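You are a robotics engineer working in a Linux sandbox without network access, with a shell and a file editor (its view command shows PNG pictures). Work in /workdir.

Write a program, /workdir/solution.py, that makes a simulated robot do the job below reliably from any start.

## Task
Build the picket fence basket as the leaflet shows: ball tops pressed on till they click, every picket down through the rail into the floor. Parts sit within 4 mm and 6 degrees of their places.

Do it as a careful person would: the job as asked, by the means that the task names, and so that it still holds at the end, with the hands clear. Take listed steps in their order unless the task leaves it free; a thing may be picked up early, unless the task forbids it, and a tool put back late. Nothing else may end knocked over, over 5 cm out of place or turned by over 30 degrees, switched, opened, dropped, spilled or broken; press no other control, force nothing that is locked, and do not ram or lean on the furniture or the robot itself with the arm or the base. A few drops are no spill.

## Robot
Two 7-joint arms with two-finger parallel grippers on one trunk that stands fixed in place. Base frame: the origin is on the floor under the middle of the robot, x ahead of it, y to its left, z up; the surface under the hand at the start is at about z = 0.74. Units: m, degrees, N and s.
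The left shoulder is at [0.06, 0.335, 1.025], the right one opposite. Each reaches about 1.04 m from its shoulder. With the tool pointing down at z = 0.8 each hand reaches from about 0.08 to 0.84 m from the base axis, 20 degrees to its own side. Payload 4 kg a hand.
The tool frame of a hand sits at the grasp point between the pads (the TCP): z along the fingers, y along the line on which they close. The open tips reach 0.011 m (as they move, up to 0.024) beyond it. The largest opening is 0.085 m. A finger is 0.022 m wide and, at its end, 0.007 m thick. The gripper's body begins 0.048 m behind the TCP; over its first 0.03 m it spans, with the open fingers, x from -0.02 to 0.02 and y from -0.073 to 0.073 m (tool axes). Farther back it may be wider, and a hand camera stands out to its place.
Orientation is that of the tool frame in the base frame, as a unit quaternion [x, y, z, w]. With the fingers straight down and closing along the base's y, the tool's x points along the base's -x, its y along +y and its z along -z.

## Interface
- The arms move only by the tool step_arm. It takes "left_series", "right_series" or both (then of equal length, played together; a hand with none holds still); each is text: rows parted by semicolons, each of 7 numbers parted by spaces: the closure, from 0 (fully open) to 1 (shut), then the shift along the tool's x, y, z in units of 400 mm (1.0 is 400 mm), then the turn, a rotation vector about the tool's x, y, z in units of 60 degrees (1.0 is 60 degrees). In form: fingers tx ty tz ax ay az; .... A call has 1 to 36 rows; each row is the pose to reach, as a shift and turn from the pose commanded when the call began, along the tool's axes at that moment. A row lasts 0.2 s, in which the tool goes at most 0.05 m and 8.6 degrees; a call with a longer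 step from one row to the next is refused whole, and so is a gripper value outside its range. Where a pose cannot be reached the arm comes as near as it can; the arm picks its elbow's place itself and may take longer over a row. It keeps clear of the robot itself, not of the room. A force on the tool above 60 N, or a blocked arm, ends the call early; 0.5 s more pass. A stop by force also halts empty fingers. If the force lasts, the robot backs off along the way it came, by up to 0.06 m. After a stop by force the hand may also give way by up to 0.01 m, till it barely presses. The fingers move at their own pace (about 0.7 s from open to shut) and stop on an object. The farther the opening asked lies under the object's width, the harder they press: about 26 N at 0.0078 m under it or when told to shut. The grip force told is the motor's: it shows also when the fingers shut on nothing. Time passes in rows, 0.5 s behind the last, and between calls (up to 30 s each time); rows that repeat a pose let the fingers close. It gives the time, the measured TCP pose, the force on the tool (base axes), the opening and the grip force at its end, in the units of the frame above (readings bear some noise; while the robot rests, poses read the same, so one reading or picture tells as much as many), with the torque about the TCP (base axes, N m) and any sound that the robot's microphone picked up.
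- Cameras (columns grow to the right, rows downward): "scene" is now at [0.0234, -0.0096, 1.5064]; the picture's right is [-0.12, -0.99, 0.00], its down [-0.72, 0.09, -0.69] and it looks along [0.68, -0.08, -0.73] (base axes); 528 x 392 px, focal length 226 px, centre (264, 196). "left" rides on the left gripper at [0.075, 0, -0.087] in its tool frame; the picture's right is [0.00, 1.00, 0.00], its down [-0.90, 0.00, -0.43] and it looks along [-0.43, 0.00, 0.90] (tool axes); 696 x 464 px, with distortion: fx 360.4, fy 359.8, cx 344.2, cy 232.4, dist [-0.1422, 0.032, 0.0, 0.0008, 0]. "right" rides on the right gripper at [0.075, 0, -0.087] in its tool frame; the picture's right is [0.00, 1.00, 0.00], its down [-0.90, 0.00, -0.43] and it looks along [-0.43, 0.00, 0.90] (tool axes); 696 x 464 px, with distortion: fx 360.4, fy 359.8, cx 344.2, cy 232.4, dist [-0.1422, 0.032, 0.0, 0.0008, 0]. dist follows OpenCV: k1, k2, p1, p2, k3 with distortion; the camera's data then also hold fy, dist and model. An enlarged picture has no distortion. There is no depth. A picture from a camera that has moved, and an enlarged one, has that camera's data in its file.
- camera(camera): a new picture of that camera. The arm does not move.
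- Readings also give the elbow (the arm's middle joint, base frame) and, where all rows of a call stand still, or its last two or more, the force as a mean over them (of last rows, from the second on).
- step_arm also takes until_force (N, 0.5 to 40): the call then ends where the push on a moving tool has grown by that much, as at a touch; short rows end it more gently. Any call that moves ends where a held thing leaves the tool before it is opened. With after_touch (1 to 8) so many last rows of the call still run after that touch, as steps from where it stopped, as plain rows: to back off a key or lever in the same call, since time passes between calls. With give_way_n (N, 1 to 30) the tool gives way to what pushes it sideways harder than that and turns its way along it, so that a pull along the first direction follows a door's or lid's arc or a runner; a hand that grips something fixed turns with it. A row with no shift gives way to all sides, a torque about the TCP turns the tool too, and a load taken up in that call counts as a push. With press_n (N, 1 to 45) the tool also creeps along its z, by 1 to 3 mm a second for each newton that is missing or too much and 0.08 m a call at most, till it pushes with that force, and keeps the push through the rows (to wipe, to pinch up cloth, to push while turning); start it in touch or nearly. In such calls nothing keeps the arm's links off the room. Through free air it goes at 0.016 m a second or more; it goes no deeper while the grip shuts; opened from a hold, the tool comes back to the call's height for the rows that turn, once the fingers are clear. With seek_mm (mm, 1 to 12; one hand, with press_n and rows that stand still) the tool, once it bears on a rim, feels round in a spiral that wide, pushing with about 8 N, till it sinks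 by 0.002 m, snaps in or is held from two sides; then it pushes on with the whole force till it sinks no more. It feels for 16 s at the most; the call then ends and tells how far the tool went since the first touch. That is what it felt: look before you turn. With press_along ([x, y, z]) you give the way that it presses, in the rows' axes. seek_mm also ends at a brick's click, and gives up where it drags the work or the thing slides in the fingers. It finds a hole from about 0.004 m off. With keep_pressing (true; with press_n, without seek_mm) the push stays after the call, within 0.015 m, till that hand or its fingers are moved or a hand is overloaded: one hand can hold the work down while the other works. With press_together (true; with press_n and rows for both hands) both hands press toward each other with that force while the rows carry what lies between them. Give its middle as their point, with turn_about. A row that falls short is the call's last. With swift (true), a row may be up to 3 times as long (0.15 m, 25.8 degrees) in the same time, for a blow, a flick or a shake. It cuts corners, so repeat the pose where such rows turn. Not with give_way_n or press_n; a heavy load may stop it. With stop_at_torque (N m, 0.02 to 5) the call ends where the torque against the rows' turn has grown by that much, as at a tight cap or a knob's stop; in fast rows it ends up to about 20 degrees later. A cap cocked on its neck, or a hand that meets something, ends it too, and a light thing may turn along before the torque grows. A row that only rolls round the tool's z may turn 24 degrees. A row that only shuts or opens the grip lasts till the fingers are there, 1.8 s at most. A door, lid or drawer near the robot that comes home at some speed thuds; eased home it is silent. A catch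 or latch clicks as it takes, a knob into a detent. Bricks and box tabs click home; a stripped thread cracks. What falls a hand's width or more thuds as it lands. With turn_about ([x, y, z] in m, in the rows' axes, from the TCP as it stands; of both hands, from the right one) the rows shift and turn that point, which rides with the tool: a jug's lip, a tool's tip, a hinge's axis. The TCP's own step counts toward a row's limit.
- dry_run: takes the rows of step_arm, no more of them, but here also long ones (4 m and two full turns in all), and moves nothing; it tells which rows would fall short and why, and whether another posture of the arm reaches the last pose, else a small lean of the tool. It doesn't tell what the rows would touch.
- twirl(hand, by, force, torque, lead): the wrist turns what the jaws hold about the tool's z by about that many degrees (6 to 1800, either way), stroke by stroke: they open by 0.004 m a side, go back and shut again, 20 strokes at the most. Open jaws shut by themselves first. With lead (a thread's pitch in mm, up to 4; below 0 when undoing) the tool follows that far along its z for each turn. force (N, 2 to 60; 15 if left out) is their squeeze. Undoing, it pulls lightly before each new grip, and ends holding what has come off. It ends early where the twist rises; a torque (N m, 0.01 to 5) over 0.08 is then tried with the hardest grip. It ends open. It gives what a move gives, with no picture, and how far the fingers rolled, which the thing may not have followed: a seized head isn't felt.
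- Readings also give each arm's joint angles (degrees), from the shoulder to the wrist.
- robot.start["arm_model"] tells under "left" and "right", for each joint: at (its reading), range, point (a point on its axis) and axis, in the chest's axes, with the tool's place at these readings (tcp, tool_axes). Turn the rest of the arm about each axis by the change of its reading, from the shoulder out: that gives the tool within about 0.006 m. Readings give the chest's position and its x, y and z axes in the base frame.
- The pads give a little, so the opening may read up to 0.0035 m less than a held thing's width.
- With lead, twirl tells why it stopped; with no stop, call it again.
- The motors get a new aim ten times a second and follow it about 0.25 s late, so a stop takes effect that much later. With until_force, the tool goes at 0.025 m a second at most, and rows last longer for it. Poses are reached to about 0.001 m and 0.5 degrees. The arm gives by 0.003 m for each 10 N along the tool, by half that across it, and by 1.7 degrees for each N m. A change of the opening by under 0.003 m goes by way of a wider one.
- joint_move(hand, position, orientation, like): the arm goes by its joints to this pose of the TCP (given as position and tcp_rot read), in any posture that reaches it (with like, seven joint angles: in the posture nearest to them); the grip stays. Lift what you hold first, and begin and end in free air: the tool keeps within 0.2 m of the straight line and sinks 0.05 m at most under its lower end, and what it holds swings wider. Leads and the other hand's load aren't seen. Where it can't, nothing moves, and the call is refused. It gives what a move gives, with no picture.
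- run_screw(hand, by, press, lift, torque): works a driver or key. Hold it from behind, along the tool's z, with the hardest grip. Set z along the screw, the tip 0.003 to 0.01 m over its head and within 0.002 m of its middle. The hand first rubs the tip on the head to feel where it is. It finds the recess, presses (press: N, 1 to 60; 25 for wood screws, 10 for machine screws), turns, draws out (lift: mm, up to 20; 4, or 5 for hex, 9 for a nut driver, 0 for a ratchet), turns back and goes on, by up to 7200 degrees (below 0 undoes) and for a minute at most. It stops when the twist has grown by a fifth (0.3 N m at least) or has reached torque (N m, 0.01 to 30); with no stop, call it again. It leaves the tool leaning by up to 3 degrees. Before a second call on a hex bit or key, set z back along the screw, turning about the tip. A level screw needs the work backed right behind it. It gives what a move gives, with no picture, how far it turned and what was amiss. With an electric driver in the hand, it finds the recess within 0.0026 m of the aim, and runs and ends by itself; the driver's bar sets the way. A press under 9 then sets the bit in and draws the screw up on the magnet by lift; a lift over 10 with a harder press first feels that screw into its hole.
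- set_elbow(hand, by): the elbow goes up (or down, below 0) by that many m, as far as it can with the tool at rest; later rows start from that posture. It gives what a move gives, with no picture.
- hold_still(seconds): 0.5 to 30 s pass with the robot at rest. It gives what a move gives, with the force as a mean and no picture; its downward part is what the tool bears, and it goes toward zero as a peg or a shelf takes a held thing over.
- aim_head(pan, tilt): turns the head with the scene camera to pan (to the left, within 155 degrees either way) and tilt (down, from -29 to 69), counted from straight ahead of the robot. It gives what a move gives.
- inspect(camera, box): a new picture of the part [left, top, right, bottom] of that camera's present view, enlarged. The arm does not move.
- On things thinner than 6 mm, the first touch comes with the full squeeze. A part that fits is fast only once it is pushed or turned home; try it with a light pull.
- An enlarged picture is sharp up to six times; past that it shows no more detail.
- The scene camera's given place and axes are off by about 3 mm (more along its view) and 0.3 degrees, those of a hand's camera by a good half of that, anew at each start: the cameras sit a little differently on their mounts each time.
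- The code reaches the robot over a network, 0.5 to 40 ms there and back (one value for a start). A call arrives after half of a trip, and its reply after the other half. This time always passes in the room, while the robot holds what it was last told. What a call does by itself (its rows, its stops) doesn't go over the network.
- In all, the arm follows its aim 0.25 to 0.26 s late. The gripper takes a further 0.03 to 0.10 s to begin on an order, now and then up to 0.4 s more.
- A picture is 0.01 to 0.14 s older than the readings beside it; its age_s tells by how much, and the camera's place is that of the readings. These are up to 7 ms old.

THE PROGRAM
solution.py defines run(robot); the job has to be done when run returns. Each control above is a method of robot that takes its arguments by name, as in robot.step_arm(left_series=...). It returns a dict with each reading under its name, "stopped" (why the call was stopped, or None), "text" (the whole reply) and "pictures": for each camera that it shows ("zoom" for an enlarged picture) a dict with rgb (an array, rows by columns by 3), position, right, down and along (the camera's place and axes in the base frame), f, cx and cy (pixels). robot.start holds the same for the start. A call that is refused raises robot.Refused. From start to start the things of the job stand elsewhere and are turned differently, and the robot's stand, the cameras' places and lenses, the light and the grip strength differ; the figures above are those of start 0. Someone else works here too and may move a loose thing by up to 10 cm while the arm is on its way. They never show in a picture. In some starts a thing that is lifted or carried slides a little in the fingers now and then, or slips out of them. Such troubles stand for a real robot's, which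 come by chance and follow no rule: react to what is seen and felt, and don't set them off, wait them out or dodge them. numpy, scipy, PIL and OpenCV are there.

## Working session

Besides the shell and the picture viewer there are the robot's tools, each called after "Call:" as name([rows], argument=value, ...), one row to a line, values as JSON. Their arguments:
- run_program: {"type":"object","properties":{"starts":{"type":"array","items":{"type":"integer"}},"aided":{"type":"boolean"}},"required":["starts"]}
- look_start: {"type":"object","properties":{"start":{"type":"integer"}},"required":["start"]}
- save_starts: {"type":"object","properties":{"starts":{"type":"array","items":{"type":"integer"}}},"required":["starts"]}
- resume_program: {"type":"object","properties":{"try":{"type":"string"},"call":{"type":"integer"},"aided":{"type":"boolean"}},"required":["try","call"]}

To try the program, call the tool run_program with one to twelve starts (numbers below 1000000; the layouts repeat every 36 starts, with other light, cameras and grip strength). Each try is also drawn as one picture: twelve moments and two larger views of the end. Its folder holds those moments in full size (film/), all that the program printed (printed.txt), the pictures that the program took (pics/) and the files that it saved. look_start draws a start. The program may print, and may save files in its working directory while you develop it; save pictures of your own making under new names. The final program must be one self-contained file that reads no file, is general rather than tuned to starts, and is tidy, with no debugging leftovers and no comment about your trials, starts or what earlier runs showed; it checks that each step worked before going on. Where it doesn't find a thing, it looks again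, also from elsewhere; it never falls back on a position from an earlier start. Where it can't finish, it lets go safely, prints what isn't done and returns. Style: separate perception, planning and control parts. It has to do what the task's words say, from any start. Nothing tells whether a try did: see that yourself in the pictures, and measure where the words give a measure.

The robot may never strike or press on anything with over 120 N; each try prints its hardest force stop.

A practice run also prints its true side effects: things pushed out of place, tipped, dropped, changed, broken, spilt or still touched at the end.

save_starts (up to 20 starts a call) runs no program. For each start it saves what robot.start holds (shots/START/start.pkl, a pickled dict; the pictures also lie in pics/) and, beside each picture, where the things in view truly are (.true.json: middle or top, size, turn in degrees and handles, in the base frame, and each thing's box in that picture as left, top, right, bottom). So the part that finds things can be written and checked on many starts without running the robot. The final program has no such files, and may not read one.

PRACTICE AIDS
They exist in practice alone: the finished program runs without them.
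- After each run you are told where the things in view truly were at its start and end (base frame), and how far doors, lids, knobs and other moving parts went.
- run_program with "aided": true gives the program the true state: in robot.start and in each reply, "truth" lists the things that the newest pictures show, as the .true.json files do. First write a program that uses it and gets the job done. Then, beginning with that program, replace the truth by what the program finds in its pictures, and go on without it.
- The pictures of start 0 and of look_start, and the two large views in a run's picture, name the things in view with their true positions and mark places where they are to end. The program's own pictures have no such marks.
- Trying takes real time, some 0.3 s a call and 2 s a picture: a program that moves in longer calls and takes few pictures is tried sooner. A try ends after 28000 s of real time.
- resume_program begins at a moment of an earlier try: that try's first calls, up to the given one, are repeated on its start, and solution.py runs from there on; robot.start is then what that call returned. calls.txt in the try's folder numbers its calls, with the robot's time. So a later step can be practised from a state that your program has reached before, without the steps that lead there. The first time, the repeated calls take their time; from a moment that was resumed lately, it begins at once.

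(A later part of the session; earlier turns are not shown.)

```bash
cd /workdir && cat src/50_plan.py
```

```text
# ----------------------------------------------------------------------------------------------
# Planning
# ----------------------------------------------------------------------------------------------

SIDES = {"left": 1, "right": -1}
FINGERS_DOWN = np.diag([-1.0, 1, -1, 1])
CAMERA_PLACE = np.array([0.075, 0, -0.087])
WRIST = Shape("wrist", (((-0.200, 0.046), (-0.160, 0.046)), ((-0.160, 0.038), (-0.100, 0.038))))
FULL_OPENING, FINGERTIP = 0.085, 0.024
ROW_SHIFT, ROW_TURN, CLIMB = 0.040, 7.2, 0.018


def tool_axes(yaw, pitch=0.0):
    """At yaw 0 the hand's camera is on the robot's side; a positive pitch lifts it."""
    return turn(yaw * EZ) @ FINGERS_DOWN @ turn(pitch * EY)


class Arm:
    """An arm's reach and postures. bench: the tray's pose when first seen, in the bench's middle."""

    SWIVEL = 12

    def __init__(self, side, model, chest):
        self.side, self.sign, self.bench = side, SIDES[side], np.eye(4)
        self.points, self.axes = carry(chest, model["point"]), np.array(model["axis"])
        self.readings, self.limits = np.array(model["at"]), np.array(model["range"])
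        self.tool = chest @ shift(model["tcp"])
        self.tool[:3, :3] = np.transpose(model["tool_axes"])
        self.shoulder = self.points[1]
        chain = [*self.points[1::2], origin(self.tool)]
        self.upper, self.fore, self.hand = np.linalg.norm(np.diff(chain, axis=0), axis=1)
        self.straight_tool, _, straight_axes = self.links(np.zeros(7))
        self.senses = np.sign(straight_axes.sum(1))

    @property
    def rest(self):
        y = np.clip(origin(self.bench)[1] + self.sign * (BENCH_HALF - 0.17), -0.46, 0.46)
        return shift(0.46, y, 1.08) @ tool_axes(140 * self.sign)

    def serves(self, point):
        """Whether the hand may work here while the other one rests."""
        return self.sign * carry(inverse(self.bench), point)[1] > -0.15

    def links(self, joints):
        """The tool's pose and each joint's place and axis."""
        pose, points, axes = np.eye(4), [], []
        for point, joint_axis, angle in zip(self.points, self.axes, joints - self.readings):
            points.append(carry(pose, point))
            axes.append(pose[:3, :3] @ joint_axis)
            pose = pose @ shift(point) @ turn(joint_axis * angle) @ shift(-point)
        return pose @ self.tool, np.array(points), np.array(axes)

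    def is_clear(self, joints):
        """Whether a posture is off the joints' ends, the head and whatever stands beside the bench."""
        tool, points, _ = self.links(joints)
        across = carry(inverse(self.bench), [points[3], points[5], origin(tool)])[:, 1]
        return (np.all((joints > self.limits[:, 0] + 2) & (joints < self.limits[:, 1] - 2))
                and np.all(np.abs(across) < BENCH_HALF - 0.105) and np.hypot(*points[3, :2]) > 0.2
                and abs(joints[0]) < 105)

    def tracked(self, joints, path):
        """The postures along a path when the joints move as little as they can."""
        for goal in path:
            for share in (1 / 3, 1 / 2, 1):
                tool, points, axes = self.links(joints)
                jacobian = np.vstack([np.cross(axes, origin(tool) - points).T, axes.T])
                miss = np.r_[origin(goal) - origin(tool), np.radians(turn_of(goal @ inverse(tool)))]
                step = jacobian.T @ np.linalg.solve(jacobian @ jacobian.T + 1e-6 * np.eye(6), miss)
                joints = joints + share * np.degrees(step)
            yield joints

    def can_follow(self, joints, path):
        return all(self.is_clear(after) and after[3] > 10 and np.abs(after - before).max() < 35
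                   for before, after in itertools.pairwise(itertools.chain([joints], self.tracked(joints, path))))

    def postures_for(self, start, path):
        """Postures at start from which the path can be followed."""
        postures = (self.joints(start, swivel) for swivel in (12, 0, 25, -12, 40, -25, 55, -40))
        return (posture for posture in postures if self.can_follow(posture, path))

    def joints(self, poses, swivel=SWIVEL):
        """Joint angles, within a few degrees, with the elbow swung outward from its highest place."""
        line = origin(poses) - self.hand * axis(poses, 2) - self.shoulder
        length, along = np.linalg.norm(line, axis=-1, keepdims=True), unit(line)
        left = unit(np.cross(EZ, along))
        aside = np.cos(np.radians(swivel)) * np.cross(along, left) + np.sin(np.radians(swivel)) * self.sign * left
        cosine = np.clip((self.upper ** 2 + length ** 2 - self.fore ** 2) / (2 * self.upper * length),
                         -0.99999, 0.99999)
        upper = cosine * along + np.sqrt(1 - cosine ** 2) * aside
        fore = unit(line - self.upper * upper)
        hinge = unit(np.cross(upper, fore))

        def link_frame(link):
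            return np.stack([np.cross(hinge, link), hinge, link], -1)

        def ball_joint(m, way):
            return [np.arctan2(way * m[..., 1, 2], way * m[..., 0, 2]), way * np.arccos(np.clip(m[..., 2, 2], -1, 1)),
                    np.arctan2(way * m[..., 2, 1], -way * m[..., 2, 0])]

        shoulder = link_frame(upper)
        wrist = np.swapaxes(link_frame(fore), -1, -2) @ poses[..., :3, :3] @ self.straight_tool[:3, :3].T
        angles = [*ball_joint(shoulder, np.where(shoulder[..., 2, 0] < 0, 1, -1)),
                  np.arccos(np.clip(np.sum(upper * fore, -1), -1, 1)), *ball_joint(wrist, 1)]
        return np.degrees(np.stack(angles, -1)) * self.senses

    def strain(self, poses):
        """0 for an easy pose, more near the joints' ends or a straight joint, infinite out of reach."""
        joints = self.joints(poses)
        outward = self.sign * carry(inverse(self.bench), origin(poses) - self.hand * axis(poses, 2))[..., 1]
        bend, wrist, roll = (np.abs(joints[..., i]) for i in (3, 5, 6))
        room = np.stack([bend, self.limits[3, 1] - bend, wrist, self.limits[5, 1] - wrist,
                         self.limits[6, 1] - roll, BENCH_HALF - outward, outward + BENCH_HALF], -1)
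        least, easy = np.array([[16, 4, 12, 6, 25, 0.13, 0.38], [40, 14, 25, 20, 75, 0.2, 0.5]])
        strain = 3 * np.sum(np.maximum((easy - room) / (easy - least), 0) ** 2, -1)
        return np.where(np.all(room >= least, -1), strain, np.inf)


def spread(start, end, spacing):
    distance = np.linalg.norm(np.subtract(end, start))
    return np.linspace(start, end, int(np.ceil(distance / spacing)) + 1)


def swept(points, way):
    return (spread(0 * EZ, way, 0.006)[:, None] + points).reshape(-1, 3)


def box_points(low, high, spacing):
    ticks, faces = [spread(a, b, spacing) for a, b in zip(low, high)], []
    for i in range(3):
        face = ticks[:i] + [ticks[i][[0, -1]]] + ticks[i + 1:]
        faces.append(np.stack(np.meshgrid(*face), -1).reshape(-1, 3))
    return np.concatenate(faces)


@cache
def shape_points(shape, spacing):
    """Points on a part's surface, in its frame."""
    if shape is RAIL:
        points = box_points((-RAIL_HALF[0], -RAIL_HALF[1], 0), (*RAIL_HALF, RAIL_THICKNESS), spacing)
        openings = [(0, 0, RAIL_WINDOW)] + [(x, y, np.roll(SLOT_HALF, angle // 90)) for _, x, y, angle in PICKET_PLACES]
        return points[np.all([np.any(np.abs(points[:, :2] - (x, y)) >= half, 1) for x, y, half in openings], 0)]
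    corners = [(shape.foot, 0), *shape.profile, (shape.top, 0)]
    sections = np.concatenate([spread(a, b, spacing) for a, b in itertools.pairwise(corners)])
    half = shape.thickness / 2
    return np.concatenate([
        box_points((-half, -width, z), (half, width, z), spacing) if half
        else edge_circle(z * EZ, width, 1, count=int(2 * np.pi * width / spacing) + 1)[:, 0]
        for z, width in sections])


def block_points(site, spacing):
    return np.concatenate([carry(pose, box_points((x0, y0, MAT_Z), (x1, y1, top), spacing))
                           for pose, (x0, x1, y0, y1, top) in site.blocks])


@cache
def leaflet_points(spacing):
    ridge = carry(turn(LEAFLET_LEAN * EY), LEAFLET_HEIGHT * EZ)
    slopes = np.concatenate([spread(0 * EX, ridge, 1.4 * spacing), spread(ridge, 1.7 * ridge[0] * EX, 1.4 * spacing)])
    return (slopes[:, None] + spread(-LEAFLET_HALF * EY, LEAFLET_HALF * EY, spacing)).reshape(-1, 3)


@cache
def hand_points(opening, spacing=0.0035):
    """Points on the hand's surface, in the tool frame."""
    inner = opening / 2
    finger = [(FINGERTIP, 0.011, inner + 0.007), (0.018, 0.011, inner + 0.013), (-0.012, 0.011, inner + 0.014),
              (-0.018, 0.015, inner + 0.031), (-0.030, 0.019, inner + 0.035), (-0.066, 0.019, 0.067)]
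    sections = np.concatenate([spread(a, b, spacing) for a, b in itertools.pairwise(finger)])
    finger = np.concatenate([spread((*a, z), (*b, z), spacing) for z, x, y in sections
                             for a, b in itertools.pairwise([(x, inner), (x, y), (-x, y), (-x, inner), (x, inner)])])
    lens = shift(CAMERA_PLACE) @ turn(-25.5 * EY)
    return np.concatenate([
        finger, finger * (1, -1, 1),
        box_points((-0.019, -0.040, -0.048), (0.019, 0.040, -0.048), spacing),
        box_points((-0.055, -0.020, -0.083), (-0.030, 0.020, -0.083), spacing),
        box_points((-0.055, -0.020, -0.125), (-0.055, 0.020, -0.083), spacing * 2),
        box_points((0.035, -0.046, -0.165), (0.080, 0.046, -0.138), spacing * 2),
        shape_points(WRIST, spacing * 2),
        edge_circle(-0.100 * EZ, 0.038, 1, count=72)[:, 0],
        carry(lens, box_points((-0.013, -0.013, -0.026), (0.013, 0.013, 0), spacing)),
        carry(lens, box_points((-0.050, -0.006, -0.008), (-0.013, 0.006, -0.008), spacing)),
    ])


class Relief(Site):
    """The heights of all that stands on the table, in the kit's frame. parts: each a shape and its pose."""

    CELL, CORNER, CELLS = 0.001, np.array([-0.45, -0.70]), np.array([1050, 1400])
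    MARGINS = (0.001, 0.002, 0.004, 0.007, 0.011, 0.020)

    def __init__(self, site, parts=()):
        super().__init__(site.kit, site.floor, site.leaflet)
        self.parts, self.ground = parts, np.full(self.CELLS, TABLE_Z, np.float32)
        for pose, (x0, x1, y0, y1, top) in [(self.kit, (*MAT_X, *MAT_Y, MAT_Z))] + self.blocks:
            corners = carry(inverse(self.kit) @ pose, [(x0, y0, 0), (x0, y1, 0), (x1, y1, 0), (x1, y0, 0)])
            cv2.fillConvexPoly(self.ground, np.column_stack(self.cells(corners)[::-1]).astype(np.int32), top)

    @cached_property
    def heights(self):
        heights = self.ground.copy()
        clouds = [carry(pose, shape_points(shape, 0.7 * self.CELL)) for shape, pose in self.parts]
        if self.leaflet is not None:
            clouds.append(carry(self.leaflet, leaflet_points(0.7 * self.CELL)))
        for cloud in clouds:
            local = carry(inverse(self.kit), cloud)
            np.maximum.at(heights, self.cells(local), local[:, 2].astype(np.float32))
        return heights

    @cached_property
    def grown(self):
        """The heights with all things grown by each of the margins."""
        layers, grown, flat = [], self.heights, np.maximum(self.ground, MAT_Z) + 0.001
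        for before, margin in itertools.pairwise((0,) + self.MARGINS):
            size = 2 * round((margin - before) / self.CELL) + 1
            grown = cv2.dilate(grown, cv2.getStructuringElement(cv2.MORPH_ELLIPSE, (size, size)))
            layers.append(np.where(grown > flat, grown + margin / 2, grown))
        return layers

    @cached_property
    def bare(self):
        return Relief(self)

    @cached_property
    def tree(self):
        return KDTree(np.concatenate([carry(pose, shape_points(shape, 0.002)) for shape, pose in self.parts]))

    def cells(self, local):
        index = np.clip(np.rint((local[..., :2] - self.CORNER) / self.CELL), 0, self.CELLS - 1).astype(int)
        return index[..., 0], index[..., 1]

    def height_at(self, points):
        return origin(self.kit)[2] + self.heights[self.cells(carry(inverse(self.kit), points))]

    def ground_at(self, points):
        return origin(self.kit)[2] + self.ground[self.cells(carry(inverse(self.kit), points))]

    def sunk_share(self, shape, poses):
        """The share of a part that would stick in the tray or the table at each of these poses."""
        core = origin(poses)[..., None, :] + cutout(shape)[1] @ np.swapaxes(poses[..., :3, :3], -1, -2)
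        return np.mean(core[..., 2] < self.ground_at(core) + (-0.002 if shape.thickness else 0.005), -1)

    def hidden_share(self, points, eye):
        """The share of these points that other things hide from an eye."""
        rays = points[:, None] + unit(eye - points)[:, None] * np.arange(0.006, 0.2, 0.003)[:, None]
        in_parts = np.isfinite(self.tree.query(rays, distance_upper_bound=0.002)[0])
        return np.any(in_parts | (rays[..., 2] < self.bare.height_at(rays)), 1).mean()

    def clearance(self, pose, points):
        """The widest margin with which a body can come straight down to this pose; 0 if it can't."""
        local = carry(inverse(self.kit) @ pose, points)
        for margin, grown in zip(self.MARGINS[::-1], self.grown[::-1]):
            local = local[local[:, 2] < grown[self.cells(local)]]
            if not len(local):
                return margin
        return 0.0

    def room(self, pose, points):
        """The widest margin round a body at this pose, where it may reach under other things."""
        margin = self.bare.clearance(pose, points)
        if margin:
            margin = min(margin, self.tree.query(carry(pose, points), distance_upper_bound=0.012)[0].min() - 0.0005)
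        return max((less for less in self.MARGINS if less <= margin), default=0.0)

    def lift(self, pose, points):
        """How far over this pose a body is free to move sideways."""
        local = carry(inverse(self.kit) @ pose, points)
        return np.max(np.maximum(self.grown[-1][self.cells(local)], 0) - local[:, 2]) + 0.010

    def hover(self, pose, points):
        return raised(pose, max(self.lift(pose, points), 0))


def straight_path(start, end, step=ROW_SHIFT, twist_like=0.0):
    """Poses a row apart, from after start to end. The lean and the twist change evenly."""
    leans = [swing(-EZ, axis(pose, 2)) for pose in (start, end)]
    yaws = [yaw_of(turn(-lean) @ pose @ FINGERS_DOWN) for lean, pose in zip(leans, (start, end))]
    twist = wrap(yaws[1] - yaws[0] - twist_like) + twist_like
    way, lean = origin(end) - origin(start), leans[1] - leans[0]
    count = max(1, int(np.ceil(max(np.linalg.norm(way) / step, np.hypot(np.linalg.norm(lean), twist) / ROW_TURN))))
    while True:
        path = [shift(origin(start) + way * a) @ turn(leans[0] + lean * a) @ tool_axes(yaws[0] + twist * a)
                for a in np.linspace(0, 1, count + 1)]
        if all(gap(a, b)[1] <= ROW_TURN + 0.5 for a, b in itertools.pairwise(path)):
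            return path[1:]
        count += 1


def crossing_path(arm, relief, start, end, points):
    """A path up from start and low over all obstacles to a pose at or above end."""
    rolls = arm.joints(np.array([start, end]))[:, 6]
    line = [start] + straight_path(start, end, 0.012, twist_like=arm.sign * (rolls[0] - rolls[1]))
    needs = np.array([origin(pose)[2] + relief.lift(pose, points) for pose in line])
    needs[[0, -1]] = np.maximum(needs[[0, -1]], (origin(start)[2], origin(end)[2]))
    numbers = np.arange(len(line))
    heights = np.max(needs - CLIMB * np.abs(numbers - numbers[:, None]), 1)
    arch = [raised(pose, height - origin(pose)[2]) for pose, height in zip(line, heights)]
    path = straight_path(start, arch[0], 0.03) + arch[:1] if heights[0] > origin(start)[2] else [start]
    for pose, following in itertools.pairwise(arch[1:]):
        distance, angle = gap(path[-1], following)
        if distance > ROW_SHIFT or angle > ROW_TURN:
            path += straight_path(path[-1], pose)
    return path + straight_path(path[-1], arch[-1])


def routes(arm, relief, start, end, points):
    """Paths from start to over end: the direct one, then ones by way of easy poses."""
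    yield crossing_path(arm, relief, start, end, points)
    for like in (end, start):
        easy = shift(origin(arm.rest) * (1, 0.5, 0.95) - origin(like)) @ like
        first = crossing_path(arm, relief, start, easy, points)
        yield first + crossing_path(arm, relief, first[-1], end, points)


def viewing_pose(target, yaw, pitch, distance, off_axis=12):
    """A tool pose whose camera sees the target clear of the fingers, this far off the tool's z."""
    return (shift(target) @ tool_axes(yaw, pitch)
            @ shift(-CAMERA_PLACE - distance * axis(turn(-off_axis * EY), 2)))
```

```bash
cd /workdir && sed -n 140,400p src/55_grasp.py; cat src/59_planner.py
```

```text
def stances(arms, relief, shape, pose, ways=(0 * EZ,), grasps=None):
    """The stances that are clear and in reach, by hand and grasp."""
    found, poses = defaultdict(list), like_poses(shape, pose)
    arms = [arm for arm in arms if arm.serves(carry(pose, shape.middle))]
    for grasp in grasps_for(shape) if grasps is None else grasps:
        tools = poses @ grasp.tool
        leans, slants = np.degrees(np.arccos(np.clip(-tools[:, 2, 2], -1, 1))), np.abs(tools[:, 2, 1])
        body, clear = loaded_hand(grasp.opening, shape, inverse(grasp.tool))[::3], []
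        for i in np.flatnonzero((leans < 63) & (slants < (0.8 if shape.thickness else 0.3 if grasp.grade > ROUGH else 0.1))):
            access = ways_for_hand(relief, tools[i], hand_points(grasp.opening), ways)
            if access:
                way_in, way_out, cost = access
                door = shift(way_out) @ tools[i]
                clear.append((i, (way_in, way_out), raised(door, max(relief.lift(door, body), 0.06)),
                              grasp.cost + cost + (leans[i] / 25) ** 2 + 6 * slants[i] ** 2))
        for arm in arms if clear else ():
            numbers, pairs, hovers, costs = map(np.array, zip(*clear))
            costs = costs + np.maximum(arm.strain(tools[numbers]), arm.strain(hovers))
            for like, pair, cost, roll in zip(poses[numbers], pairs, costs, arm.joints(tools[numbers])[:, 6]):
                if np.isfinite(cost):
                    found[arm.side, grasp].append(Stance(arm.side, like, grasp, *pair, cost, roll))
    return found


@dataclass
class Transfer:
    """A pick and a put. With an offer, the part changes hands at that pose of the first hand.

    spin then turns the part's frame of the pick into that of the put.
    """
    cost: float = np.inf
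    pick: Stance = None
    put: Stance = None
    offer: np.ndarray = None
    spin: np.ndarray = None


def cheapest(options):
    return min(options, key=lambda option: option.cost, default=Transfer())


def best_transfer(picks, puts, side_costs):
    return cheapest(Transfer(pick.cost + put.cost + abs(pick.roll - put.roll) / 120 + side_costs[pick.side], pick, put)
                    for key in picks if key in puts for pick in picks[key] for put in puts[key])


def handovers(arms, shape, pick, puts):
    """Transfers in which the other hand takes the part over, in the air above the bench's middle."""
    def effort(arm, tools, roll):
        from_its_side = (arm.sign * tools[:, 1, 2] < -0.35) & (tools[:, 2, 2] < -0.25)
        return np.where(from_its_side, arm.strain(tools) + np.abs(arm.joints(tools)[:, 6] - roll) / 120
                        + 2 * tools[:, 0, 2] ** 2 + 6 * (1 + tools[:, 2, 2]) ** 2, np.inf)

    giver, taker = sorted(arms, key=lambda arm: arm.side != pick.side)
    offers = np.array([shift(0.47, 0.03 * giver.sign, TABLE_HEIGHT + 0.32) @ tool_axes(yaw, pitch)
                       for yaw in range(0, 360, 15) for pitch in range(-70, 71, 10)])
    giving = effort(giver, offers, pick.roll)
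    offers, giving = offers[np.isfinite(giving)], giving[np.isfinite(giving)]
    first_hand = KDTree(carry(pick.grasp.tool, hand_points(pick.grasp.opening)))
    for put in [cheapest(options) for (side, _), options in puts.items() if side == taker.side and len(offers)]:
        for spin in like_poses(shape, np.eye(4))[::1 if shape.thickness else 3]:
            second_hand = carry(spin @ put.grasp.tool, hand_points(put.grasp.opening)[::3])
            if np.isinf(first_hand.query(second_hand, distance_upper_bound=0.012)[0]).all():
                costs = giving + effort(taker, offers @ inverse(pick.grasp.tool) @ spin @ put.grasp.tool, put.roll)
                if np.isfinite(costs.min()):
                    yield Transfer(pick.cost + put.cost + costs.min() + 2, pick, put, offers[np.argmin(costs)], spin)


def best_handover(arms, shape, picks, puts):
    best = Transfer()
    for pick in sorted(map(cheapest, picks.values()), key=lambda pick: pick.cost)[:40]:
        if pick.cost + 6 < best.cost:
            best = cheapest([best, *handovers(arms, shape, pick, puts)])
    return best


def easiest(arm, start, options):
    """Of pairs of a pose and its cost, the pose that suits the arm best; None if none is in reach."""
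    if not options:
        return None
    poses, costs = map(np.array, zip(*options))
    costs = costs + arm.strain(poses) + np.abs(arm.joints(poses)[:, 6] - arm.joints(start)[6]) / 120
    return poses[np.argmin(costs)] if np.isfinite(costs.min()) else None


def hiding_cost(relief, part, tool):
    """What it costs that other things hide a part from a hand's camera."""
    return 12 * relief.hidden_share(part.some_points, carry(tool, CAMERA_PLACE)) if part else 0


def viewpoints(relief, target, distance, yaws, sight, slant_cost):
    """Free poses from which a hand sees the target about along this sight, with their costs.

    yaws: each with its cost.
    """
    for (yaw, cost), pitch, off_axis in itertools.product(yaws, range(-36, 49, 12), (12, 18)):
        pose = relief.hover(viewing_pose(target, yaw, pitch, distance, off_axis), hand_points(FULL_OPENING)[::3])
        yield pose, cost + slant_cost * np.linalg.norm(swing(target - carry(pose, CAMERA_PLACE), sight))


def pressing_pose(arm, relief, start, top):
    """A pose in which the shut fingertips lie on a part's top."""
    tools = [(pinch(top, yaw, pitch, 0), pitch) for yaw in range(0, 360, 30) for pitch in range(-20, 21, 10)]
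    margins = [relief.clearance(tool, hand_points(0)) for tool, _ in tools]
    return easiest(arm, start, [(tool, NARROWNESS[margin] + (pitch / 8) ** 2)
                                for (tool, pitch), margin in zip(tools, margins) if margin])


PUSHING_GRASPS = [grasp for grasp in grasps_for(PICKET) if not grasp.cost and round(tilt_of(grasp.tool)) in (165, 180)]
PUSHING_HEIGHT = 0.002


def pushers(height, tips_easily):
    """Ways to push a thing along x, with the shut fingertips or with a held picket, from the origin on.

    Each is a grasp or None, the tool's pose, the points of the hand and its picket, and a cost.
    A thing that tips easily is best pushed at its foot, by a picket that leans back.
    """
    bare = [(None, tool_axes(yaw, pitch), abs(pitch) / 15 + 9 * tips_easily)
            for yaw in range(0, 360, 90) for pitch in (-30, -15, 0, 15, 30)]
    armed = [(grasp, turn(lean * EY) @ turn(flip * EZ) @ grasp.tool, 4 + abs(lean + 16) / 10 + 6 * tips_easily * (lean >= 0))
             for lean in (-32, -16, 0, 14) for flip in (0, 180) for grasp in PUSHING_GRASPS]
    for grasp, tool, cost in bare + armed:
        points = hand_points(0)[::2]
        if grasp:
            points = np.concatenate([points, carry(inverse(grasp.tool), shape_points(PICKET, 0.003))])
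        x, y, z = carry(tool, points).T
        low = z < z.min() + height - PUSHING_HEIGHT
        for aside in (0, -0.006, 0.006):
            start = shift(-x[low].max(), aside - y[low].mean(), PUSHING_HEIGHT - z.min()) @ tool
            yield grasp, start, points, cost + 3 * bool(aside)


def free_pushes(relief, shape, pose):
    """For each way along which a part can slide on its level: the frame at its rear, and how far it may go."""
    body, middle = carry(pose, shape_points(shape, 0.003)), carry(pose, shape.middle)
    level = body[:, 2].min()
    core = middle + 0.94 * (body - middle)
    if shape is BALL:
        headings = yaw_of(relief.kit) + np.arange(0, 360, 7.5)
    else:
        headings = yaw_of(pose @ turn(-90 * EY)) + np.array([0, -8, 8, 180, 172, 188, 90, 270])
    for heading in headings:
        way, lengths = axis(turn(heading * EZ), 0), []
        for length in np.arange(0.01, 0.2, 0.01):
            end, moved = middle + length * way, core + length * way
            if (np.max(relief.height_at(moved) - moved[:, 2], initial=0, where=relief.height_at(moved) < level + 0.05) > 0.002
                    or relief.tree.query(moved, distance_upper_bound=0.002)[0].min() < 0.0012
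                    or np.abs(relief.ground_at(end + edge_circle(0 * EZ, 0.0085, 1)[:, 0]) - level).max() > 0.003
                    or np.max(relief.ground_at(moved)) > level + 0.003
                    or carry(inverse(relief.kit), end)[0] < MAT_X[0] - 0.022):
                break
            lengths.append(length)
        if lengths:
            rear = middle + (np.min((body - middle) @ way) - 0.003) * way
            yield shift(*rear[:2], level) @ turn(heading * EZ), np.array(lengths)


def plain_pinches(shape, pose):
    """A sample of the pinches that take a part from about above, each as a tool pose and an opening."""
    pinches = [(tool, grasp.opening) for grasp in grasps_for(shape) for tool in like_poses(shape, pose) @ grasp.tool
               if tilt_of(tool) > 148 and abs(tool[2, 1]) < 0.1]
    return [pinches[i] for i in np.random.default_rng(0).permutation(len(pinches))[:90]]


def pinching_cost(arms, relief, pinches, push):
    tools = shift(push) @ np.array([tool for tool, _ in pinches])
    in_reach = np.any([(arm.strain(tools) < 4) & arm.serves(origin(tools).mean(0)) for arm in arms], 0)
    costs = sorted(NARROWNESS.get(relief.clearance(tool, hand_points(opening)[::2]), 60) if reached else 60
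                   for tool, (_, opening), reached in zip(tools, pinches, in_reach))
    return 0.8 * costs[0] + 0.2 * np.mean(costs[:20]) if costs[0] < 10 else np.inf


@dataclass
class Stroke:
    """A push from the tool pose start, with the fingertips or with a picket held in this grasp."""
    cost: float
    side: str
    grasp: Grasp
    start: np.ndarray
    push: np.ndarray


def strokes(arms, relief, shape, pose):
    """Strokes that push a part to where a hand can take it, best first."""
    found, pinches = [], plain_pinches(shape, pose)
    tools = list(pushers(np.ptp(carry(pose, shape_points(shape, 0.003))[:, 2]), tilt_of(pose) < 20))
    for rear, lengths in free_pushes(relief, shape, pose) if pinches else ():
        pushes = lengths[:, None] * axis(rear, 0)
        ends = lengths / 0.04 + [pinching_cost(arms, relief, pinches, push) for push in pushes]
        for grasp, tool, points, cost in tools if np.isfinite(ends.min()) else ():
            track = np.array([shift(push) @ rear @ tool for push in (0 * EX, *pushes)])
            margins = list(itertools.takewhile(bool, (relief.clearance(step, points) for step in track)))
            narrow = np.array([NARROWNESS[margin] / 2 for margin in margins] + [np.inf] * (len(track) - len(margins)))
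            for arm in arms if len(margins) > 1 else ():
                strain = np.maximum(arm.strain(track), arm.strain(raised(track, 0.18 if grasp else 0.1)))
                effort = np.maximum.accumulate(np.where(list(map(arm.serves, origin(track))), narrow + strain, np.inf))
                costs = cost + ends + effort[1:]
                found.append(Stroke(costs.min(), arm.side, grasp, track[0], pushes[np.argmin(costs)]))
    return sorted((stroke for stroke in found if np.isfinite(stroke.cost)), key=lambda stroke: stroke.cost)


@dataclass
class Plan:
    """What to do with a part: a transfer to a place, or a stroke, perhaps with a picket taken by this pick."""
    cost: float = np.inf
    part: Part = None
    transfer: Transfer = None
    place: Place = None
    stroke: Stroke = None
    picket: Part = None
    pick: Stance = None


class Planner:
    """Finds the cheapest way to get a part to where it should go."""

    EASY, HANDY = 16, 5

    def __init__(self, bench, arms, side_costs):
        self.bench, self.arms, self.side_costs = bench, arms, side_costs

    def picks(self, part, relief, pose, grade=ROUGH):
        grasps = [grasp for grasp in grasps_for(part.shape) if grasp.grade >= grade and grasp not in part.failed_grasps]
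        if part.place or pose is not part.pose:
            return stances(self.arms, relief, part.shape, pose, grasps=grasps)
        ways = ways_out(relief, part.shape, pose)
        return stances(self.arms, relief, part.shape, pose, ways[:1], grasps) or stances(
            self.arms, relief, part.shape, pose, ways[1:], grasps)

    def transfer(self, part, relief, picks, places):
        """The best way to bring a part to one of these places without letting go of it."""
        plans, side_costs = [Plan()], self.side_costs(part.middle)
        for place in places:
            puts = stances(self.arms, relief, part.shape, self.bench.pose_of(place),
                           grasps=list(dict.fromkeys(grasp for _, grasp in picks if grasp.grade >= place.grade)))
            transfer = best_transfer(picks, puts, side_costs)
            plans.append(Plan(transfer.cost + 3 * (not place.step), part, transfer, place))
        return cheapest(plans)

    def handover(self, part, relief, picks, places):
        plans = [Plan()]
        grasps = [grasp for grasp in grasps_for(part.shape) if grasp.grade == FITTING and tilt_of(grasp.tool) > 149]
        for place in places if picks and part.shape not in (BALL, RAIL) else ():
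            puts = stances(self.arms, relief, part.shape, self.bench.pose_of(place), grasps=grasps)
            transfer = best_handover(self.arms, part.shape, picks, puts)
            plans.append(Plan(transfer.cost + 3 * (not place.step), part, transfer, place))
            if transfer.cost < self.EASY:
                break
        return cheapest(plans)

    def finish(self, part, relief, picks, places):
        plan = self.transfer(part, relief, picks, places)
        return plan if plan.cost < 10 else cheapest([plan, self.handover(part, relief, picks, places)])

    def detour(self, part, relief, picks, places):
        """The best way to lay a fallen part down where a hand gets a better grip of it."""
        plans = [Plan()]
        firsts = [self.transfer(part, relief, picks, [bed]) for bed in self.bench.free(beds(part.shape), part)]
        for first in sorted(firsts, key=lambda plan: plan.cost):
            if first.cost + 8 < cheapest(plans).cost:
                again = self.picks(part, relief, self.bench.pose_of(first.place), FIRM)
                plans.append(replace(first, cost=first.cost + self.finish(part, relief, again, places).cost * 0.7))
        return cheapest(plans)

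    def push(self, part, relief):
        """The best way to push a part out of a gap that is too narrow for the hand."""
        bench, found = self.bench, strokes(self.arms, relief, part.shape, part.pose)[:40]
        plans = [Plan()] + [Plan(stroke.cost + 14, part, stroke=stroke) for stroke in found if not stroke.grasp]
        armed = [stroke for stroke in found if stroke.grasp]
        for picket in [other for other in bench.standing() if armed and other.shape is PICKET and other.place]:
            picks = stances(self.arms, bench.relief(picket), PICKET, picket.pose, grasps=PUSHING_GRASPS)
            for stroke, arm in itertools.product(armed, self.arms):
                plans += [Plan(stroke.cost + 14 + pick.cost + abs(pick.roll - arm.joints(stroke.start)[6]) / 120
                               + 5 * picket.fitted, part, stroke=stroke, picket=picket, pick=pick)
                          for pick in picks.get((arm.side, stroke.grasp), ()) if arm.side == stroke.side]
        return cheapest(plans)

    def fit(self, part, place):
        """The best way to take a part straight to its place."""
        relief = self.bench.relief(part)
        return self.transfer(part, relief, self.picks(part, relief, part.pose, FITTING), [place])

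    def retrieve(self, part, places):
        """The best next step to bring a stray part to one of these places or to a holder."""
        relief, places = self.bench.relief(part), places + self.bench.free(holders(part.shape), part)
        picks = self.picks(part, relief, part.pose)
        plan = self.finish(part, relief, picks, places)
        if plan.cost > self.EASY and picks and tilt_of(part.pose) > 20:
            plan = cheapest([plan, self.detour(part, relief, picks, places)])
        if plan.cost > 2 * self.EASY and (part.shape is BALL or tilt_of(part.pose) > 80):
            plan = cheapest([plan, self.push(part, relief)])
        return plan

    def is_awkward(self, ball):
        """Whether a ball top is in the way, or would be hard to get at once the basket's frame stands."""
        bench = self.bench
        frame = [(place.shape, bench.pose_of(place)) for place in bench.places if place.step < 5]
        others = [(shape, pose) for shape, pose in bench.solids(ball) if shape not in (POST, RAIL)]
        found = stances(self.arms, Relief(bench, frame + others), BALL, ball.pose,
                        grasps=[grasp for grasp in grasps_for(BALL) if grasp.grade == FITTING])
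        by_rail = any(np.linalg.norm(carry(inverse(rail.pose), origin(ball.pose)) + RAIL_HALF[0] * EX) < 0.06
                      for rail in bench.loose(RAIL))
        log("gather", mm(carry(inverse(bench.kit), origin(ball.pose))), cheapest(itertools.chain(*found.values())).cost, by_rail)
        return cheapest(itertools.chain(*found.values())).cost > self.HANDY or by_rail or tilt_of(ball.pose) > 20
```

```bash
cd /workdir && grep -h REFUSED runs/01*/log.txt | cut -c1-330 | sort -k4 | uniq -c -f2 | head; grep -n -B12 -m1 REFUSED runs/018_start42/log.txt | cut -c1-230; grep -h "^TRAY" runs/018_start*/log.txt | awk '{print $NF}' | sort | uniq -c | tr '\n' ' '; grep -B1 "^TRAY" runs/018_start42/log.txt | grep -v '^--' | paste - - | awk '{print $1,$(NF-5),$(NF-4),$(NF-3),$(NF-2),$(NF-1),$NF}' | head -20
```

```text
      3   #632 REFUSED joint_move it found no way there; nothing moved
1338-        TRUE fence picket [ 0.3 -0.3 -0.6] base [-0.3  0.3  0.6] tilt 0 yaw -89.0 model 0.2 -179.4
1339-  #627 1206s/1824s r s1 [ 477.7  -62.9 1038.3] F [-1.0, -0.3, 0.8] T [0.03, -0.04, 0.02] w5.0 q [ 65  34  59  75 151 -86 -98]  
1340-        TRUE fence picket [ 0.7  0.3 -0.7] base [0.3 0.7 0.7] tilt 0 yaw -89.0 model 0.2 -179.4
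1341-  #628 1211s/1830s r s25 [477.2 -62.8 989.4] F [0.0, 0.2, 0.5] T [0.0, -0.04, -0.02] w5.0 q [ 66  36  58  82 149 -79 -96] {'until_force': 3} 
1342-        TRUE fence picket [ 0.6 -0.2 -0.6] base [-0.2  0.6  0.6] tilt 0 yaw -89.0 model 0.2 -179.4
1343-  #629 1212s/1831s r s1 [477.1 -62.8 998.5] F [-0.7, 0.5, -0.1] T [0.03, 0.01, 0.04] w5.0 q [ 66  36  59  81 150 -80 -96]  
1344-        TRUE fence picket [ 0.6 -0.1 -0.5] base [-0.1  0.6  0.5] tilt 0 yaw -89.0 model 0.2 -179.4
1345-PRINT Setback: the pink picket doesn't go in.
1346-  #630 1214s/1833s r s7 [ 477.1  -63.3 1027.9] F [0.2, 0.4, 0.0] T [-0.01, 0.04, 0.0] w5.0 q [ 65  34  59  77 151 -85 -98] {'until_force': 15} 
1347-        TRUE fence picket [ 1.1 -0.1 -0.1] base [-0.1  1.1  0.1] tilt 0 yaw -89.0 model 0.2 -179.4
1348-  #631 1219s/1840s r s24 [ 460.  -459.  1079.5] F [-0.7, -0.5, -0.2] T [0.0, 0.0, 0.0] w5.0 q [ 30  27  76  84 154 -89 -95]  
1349-        TRUE fence picket [-0.1 -0.2  3.5] base [-0.2  0.  -3.5] tilt 1 yaw -140.0 model 0.2 130.1
1350:  #632 REFUSED joint_move it found no way there; nothing moved
      1 0.04       1 0.07       6 0.08       4 0.09       4 0.10       7 0.11       3 0.12       7 0.13       4 0.14       7 0.15       4 0.16       1 0.17       1 0.18       2 0.19       1 0.23       1 0.25       1 0.87       2 0.89       1 0.91       1 0.92       1 0.93       3 0.94       2 0.95       2 0.96 #400 [-0.5 0.1 0. ] 0.26 0.87
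#493 TRAY [-0. -0. 0.] -0.01 0.92
#494 [ 0. -0. 0.] 0.00 0.89
#644 [2.5 1.4 0. ] -2.43 0.19
#646 [-0.7 1.5 0. ] 3.76 0.12
#672 [1. 2.6 0. ] 4.51 0.16
#810 [-0.9 -0.7 0. ] 2.08 0.13
#812 [-0.7 -0.8 0. ] 2.17 0.14
#814 [-0.8 -0.9 0. ] 2.30 0.15
#836 [-0.8 -0.8 0. ] 2.18 0.13
#879 [-0.8 -0.8 0. ] 2.16 0.13
#881 2.6 -1.8 0. ] -0.97 0.23
#883 2.5 -1.8 0. ] -0.94 0.25
#915 2.6 -6.9 0. ] -1.66 0.13
#917 [7.3 0.7 0. ] -0.74 0.16
#919 TRAY [6. 4. 0.] 1.47 0.11
#955 [3.9 1. 0. ] -1.05 0.10
#957 [-2.8 -2.1 0. ] 1.98 0.15
#970 [-1.4 0. 0. ] 1.06 0.08
#984 1.7 -2.4 0. ] -1.42 0.13
```

```bash
cd /workdir && awk '/^  #/ && / r [sj]/' runs/018_start42/log.txt | sed -n '1,700p' | awk -F'q \\[' '{split($2,a,"]"); n=split(a[1],q," "); if(q[6]<0 && !f){print p2; print p; print; f=1}; p2=p; p=$0}' | cut -c1-200; grep -c . /dev/null; for d in runs/018_start* runs/017_start*; do awk -F'q \\[' '/^  #/&&NF>1{split($2,a,"]"); n=split(a[1],q," "); if(q[6]<0)c++} END{if(c)print FILENAME,c}' $d/log.txt; done
```

```text
  #532 1081s/1631s r s1 [ 571.5 -354.6  844.6] F [0.1, 0.2, -0.6] T [0.0, 0.0, 0.03] w38.1 q [-29  40 -33 134 160  37  33]  
  #533 1082s/1632s r s4 [ 571.4 -355.4  884.5] F [0.3, -0.7, 0.2] T [0.0, 0.0, -0.01] w38.1 q [-30  32 -33 133 156  28  34]  
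  #534 1087s/1637s r s19 [ 589.8 -354.9  937.5] F [-0.4, 0.0, 0.0] T [0.02, -0.01, -0.05] w22.1 q [ 25  42  52  79 147 -74 -62]  
0
runs/018_start42/log.txt 106
```

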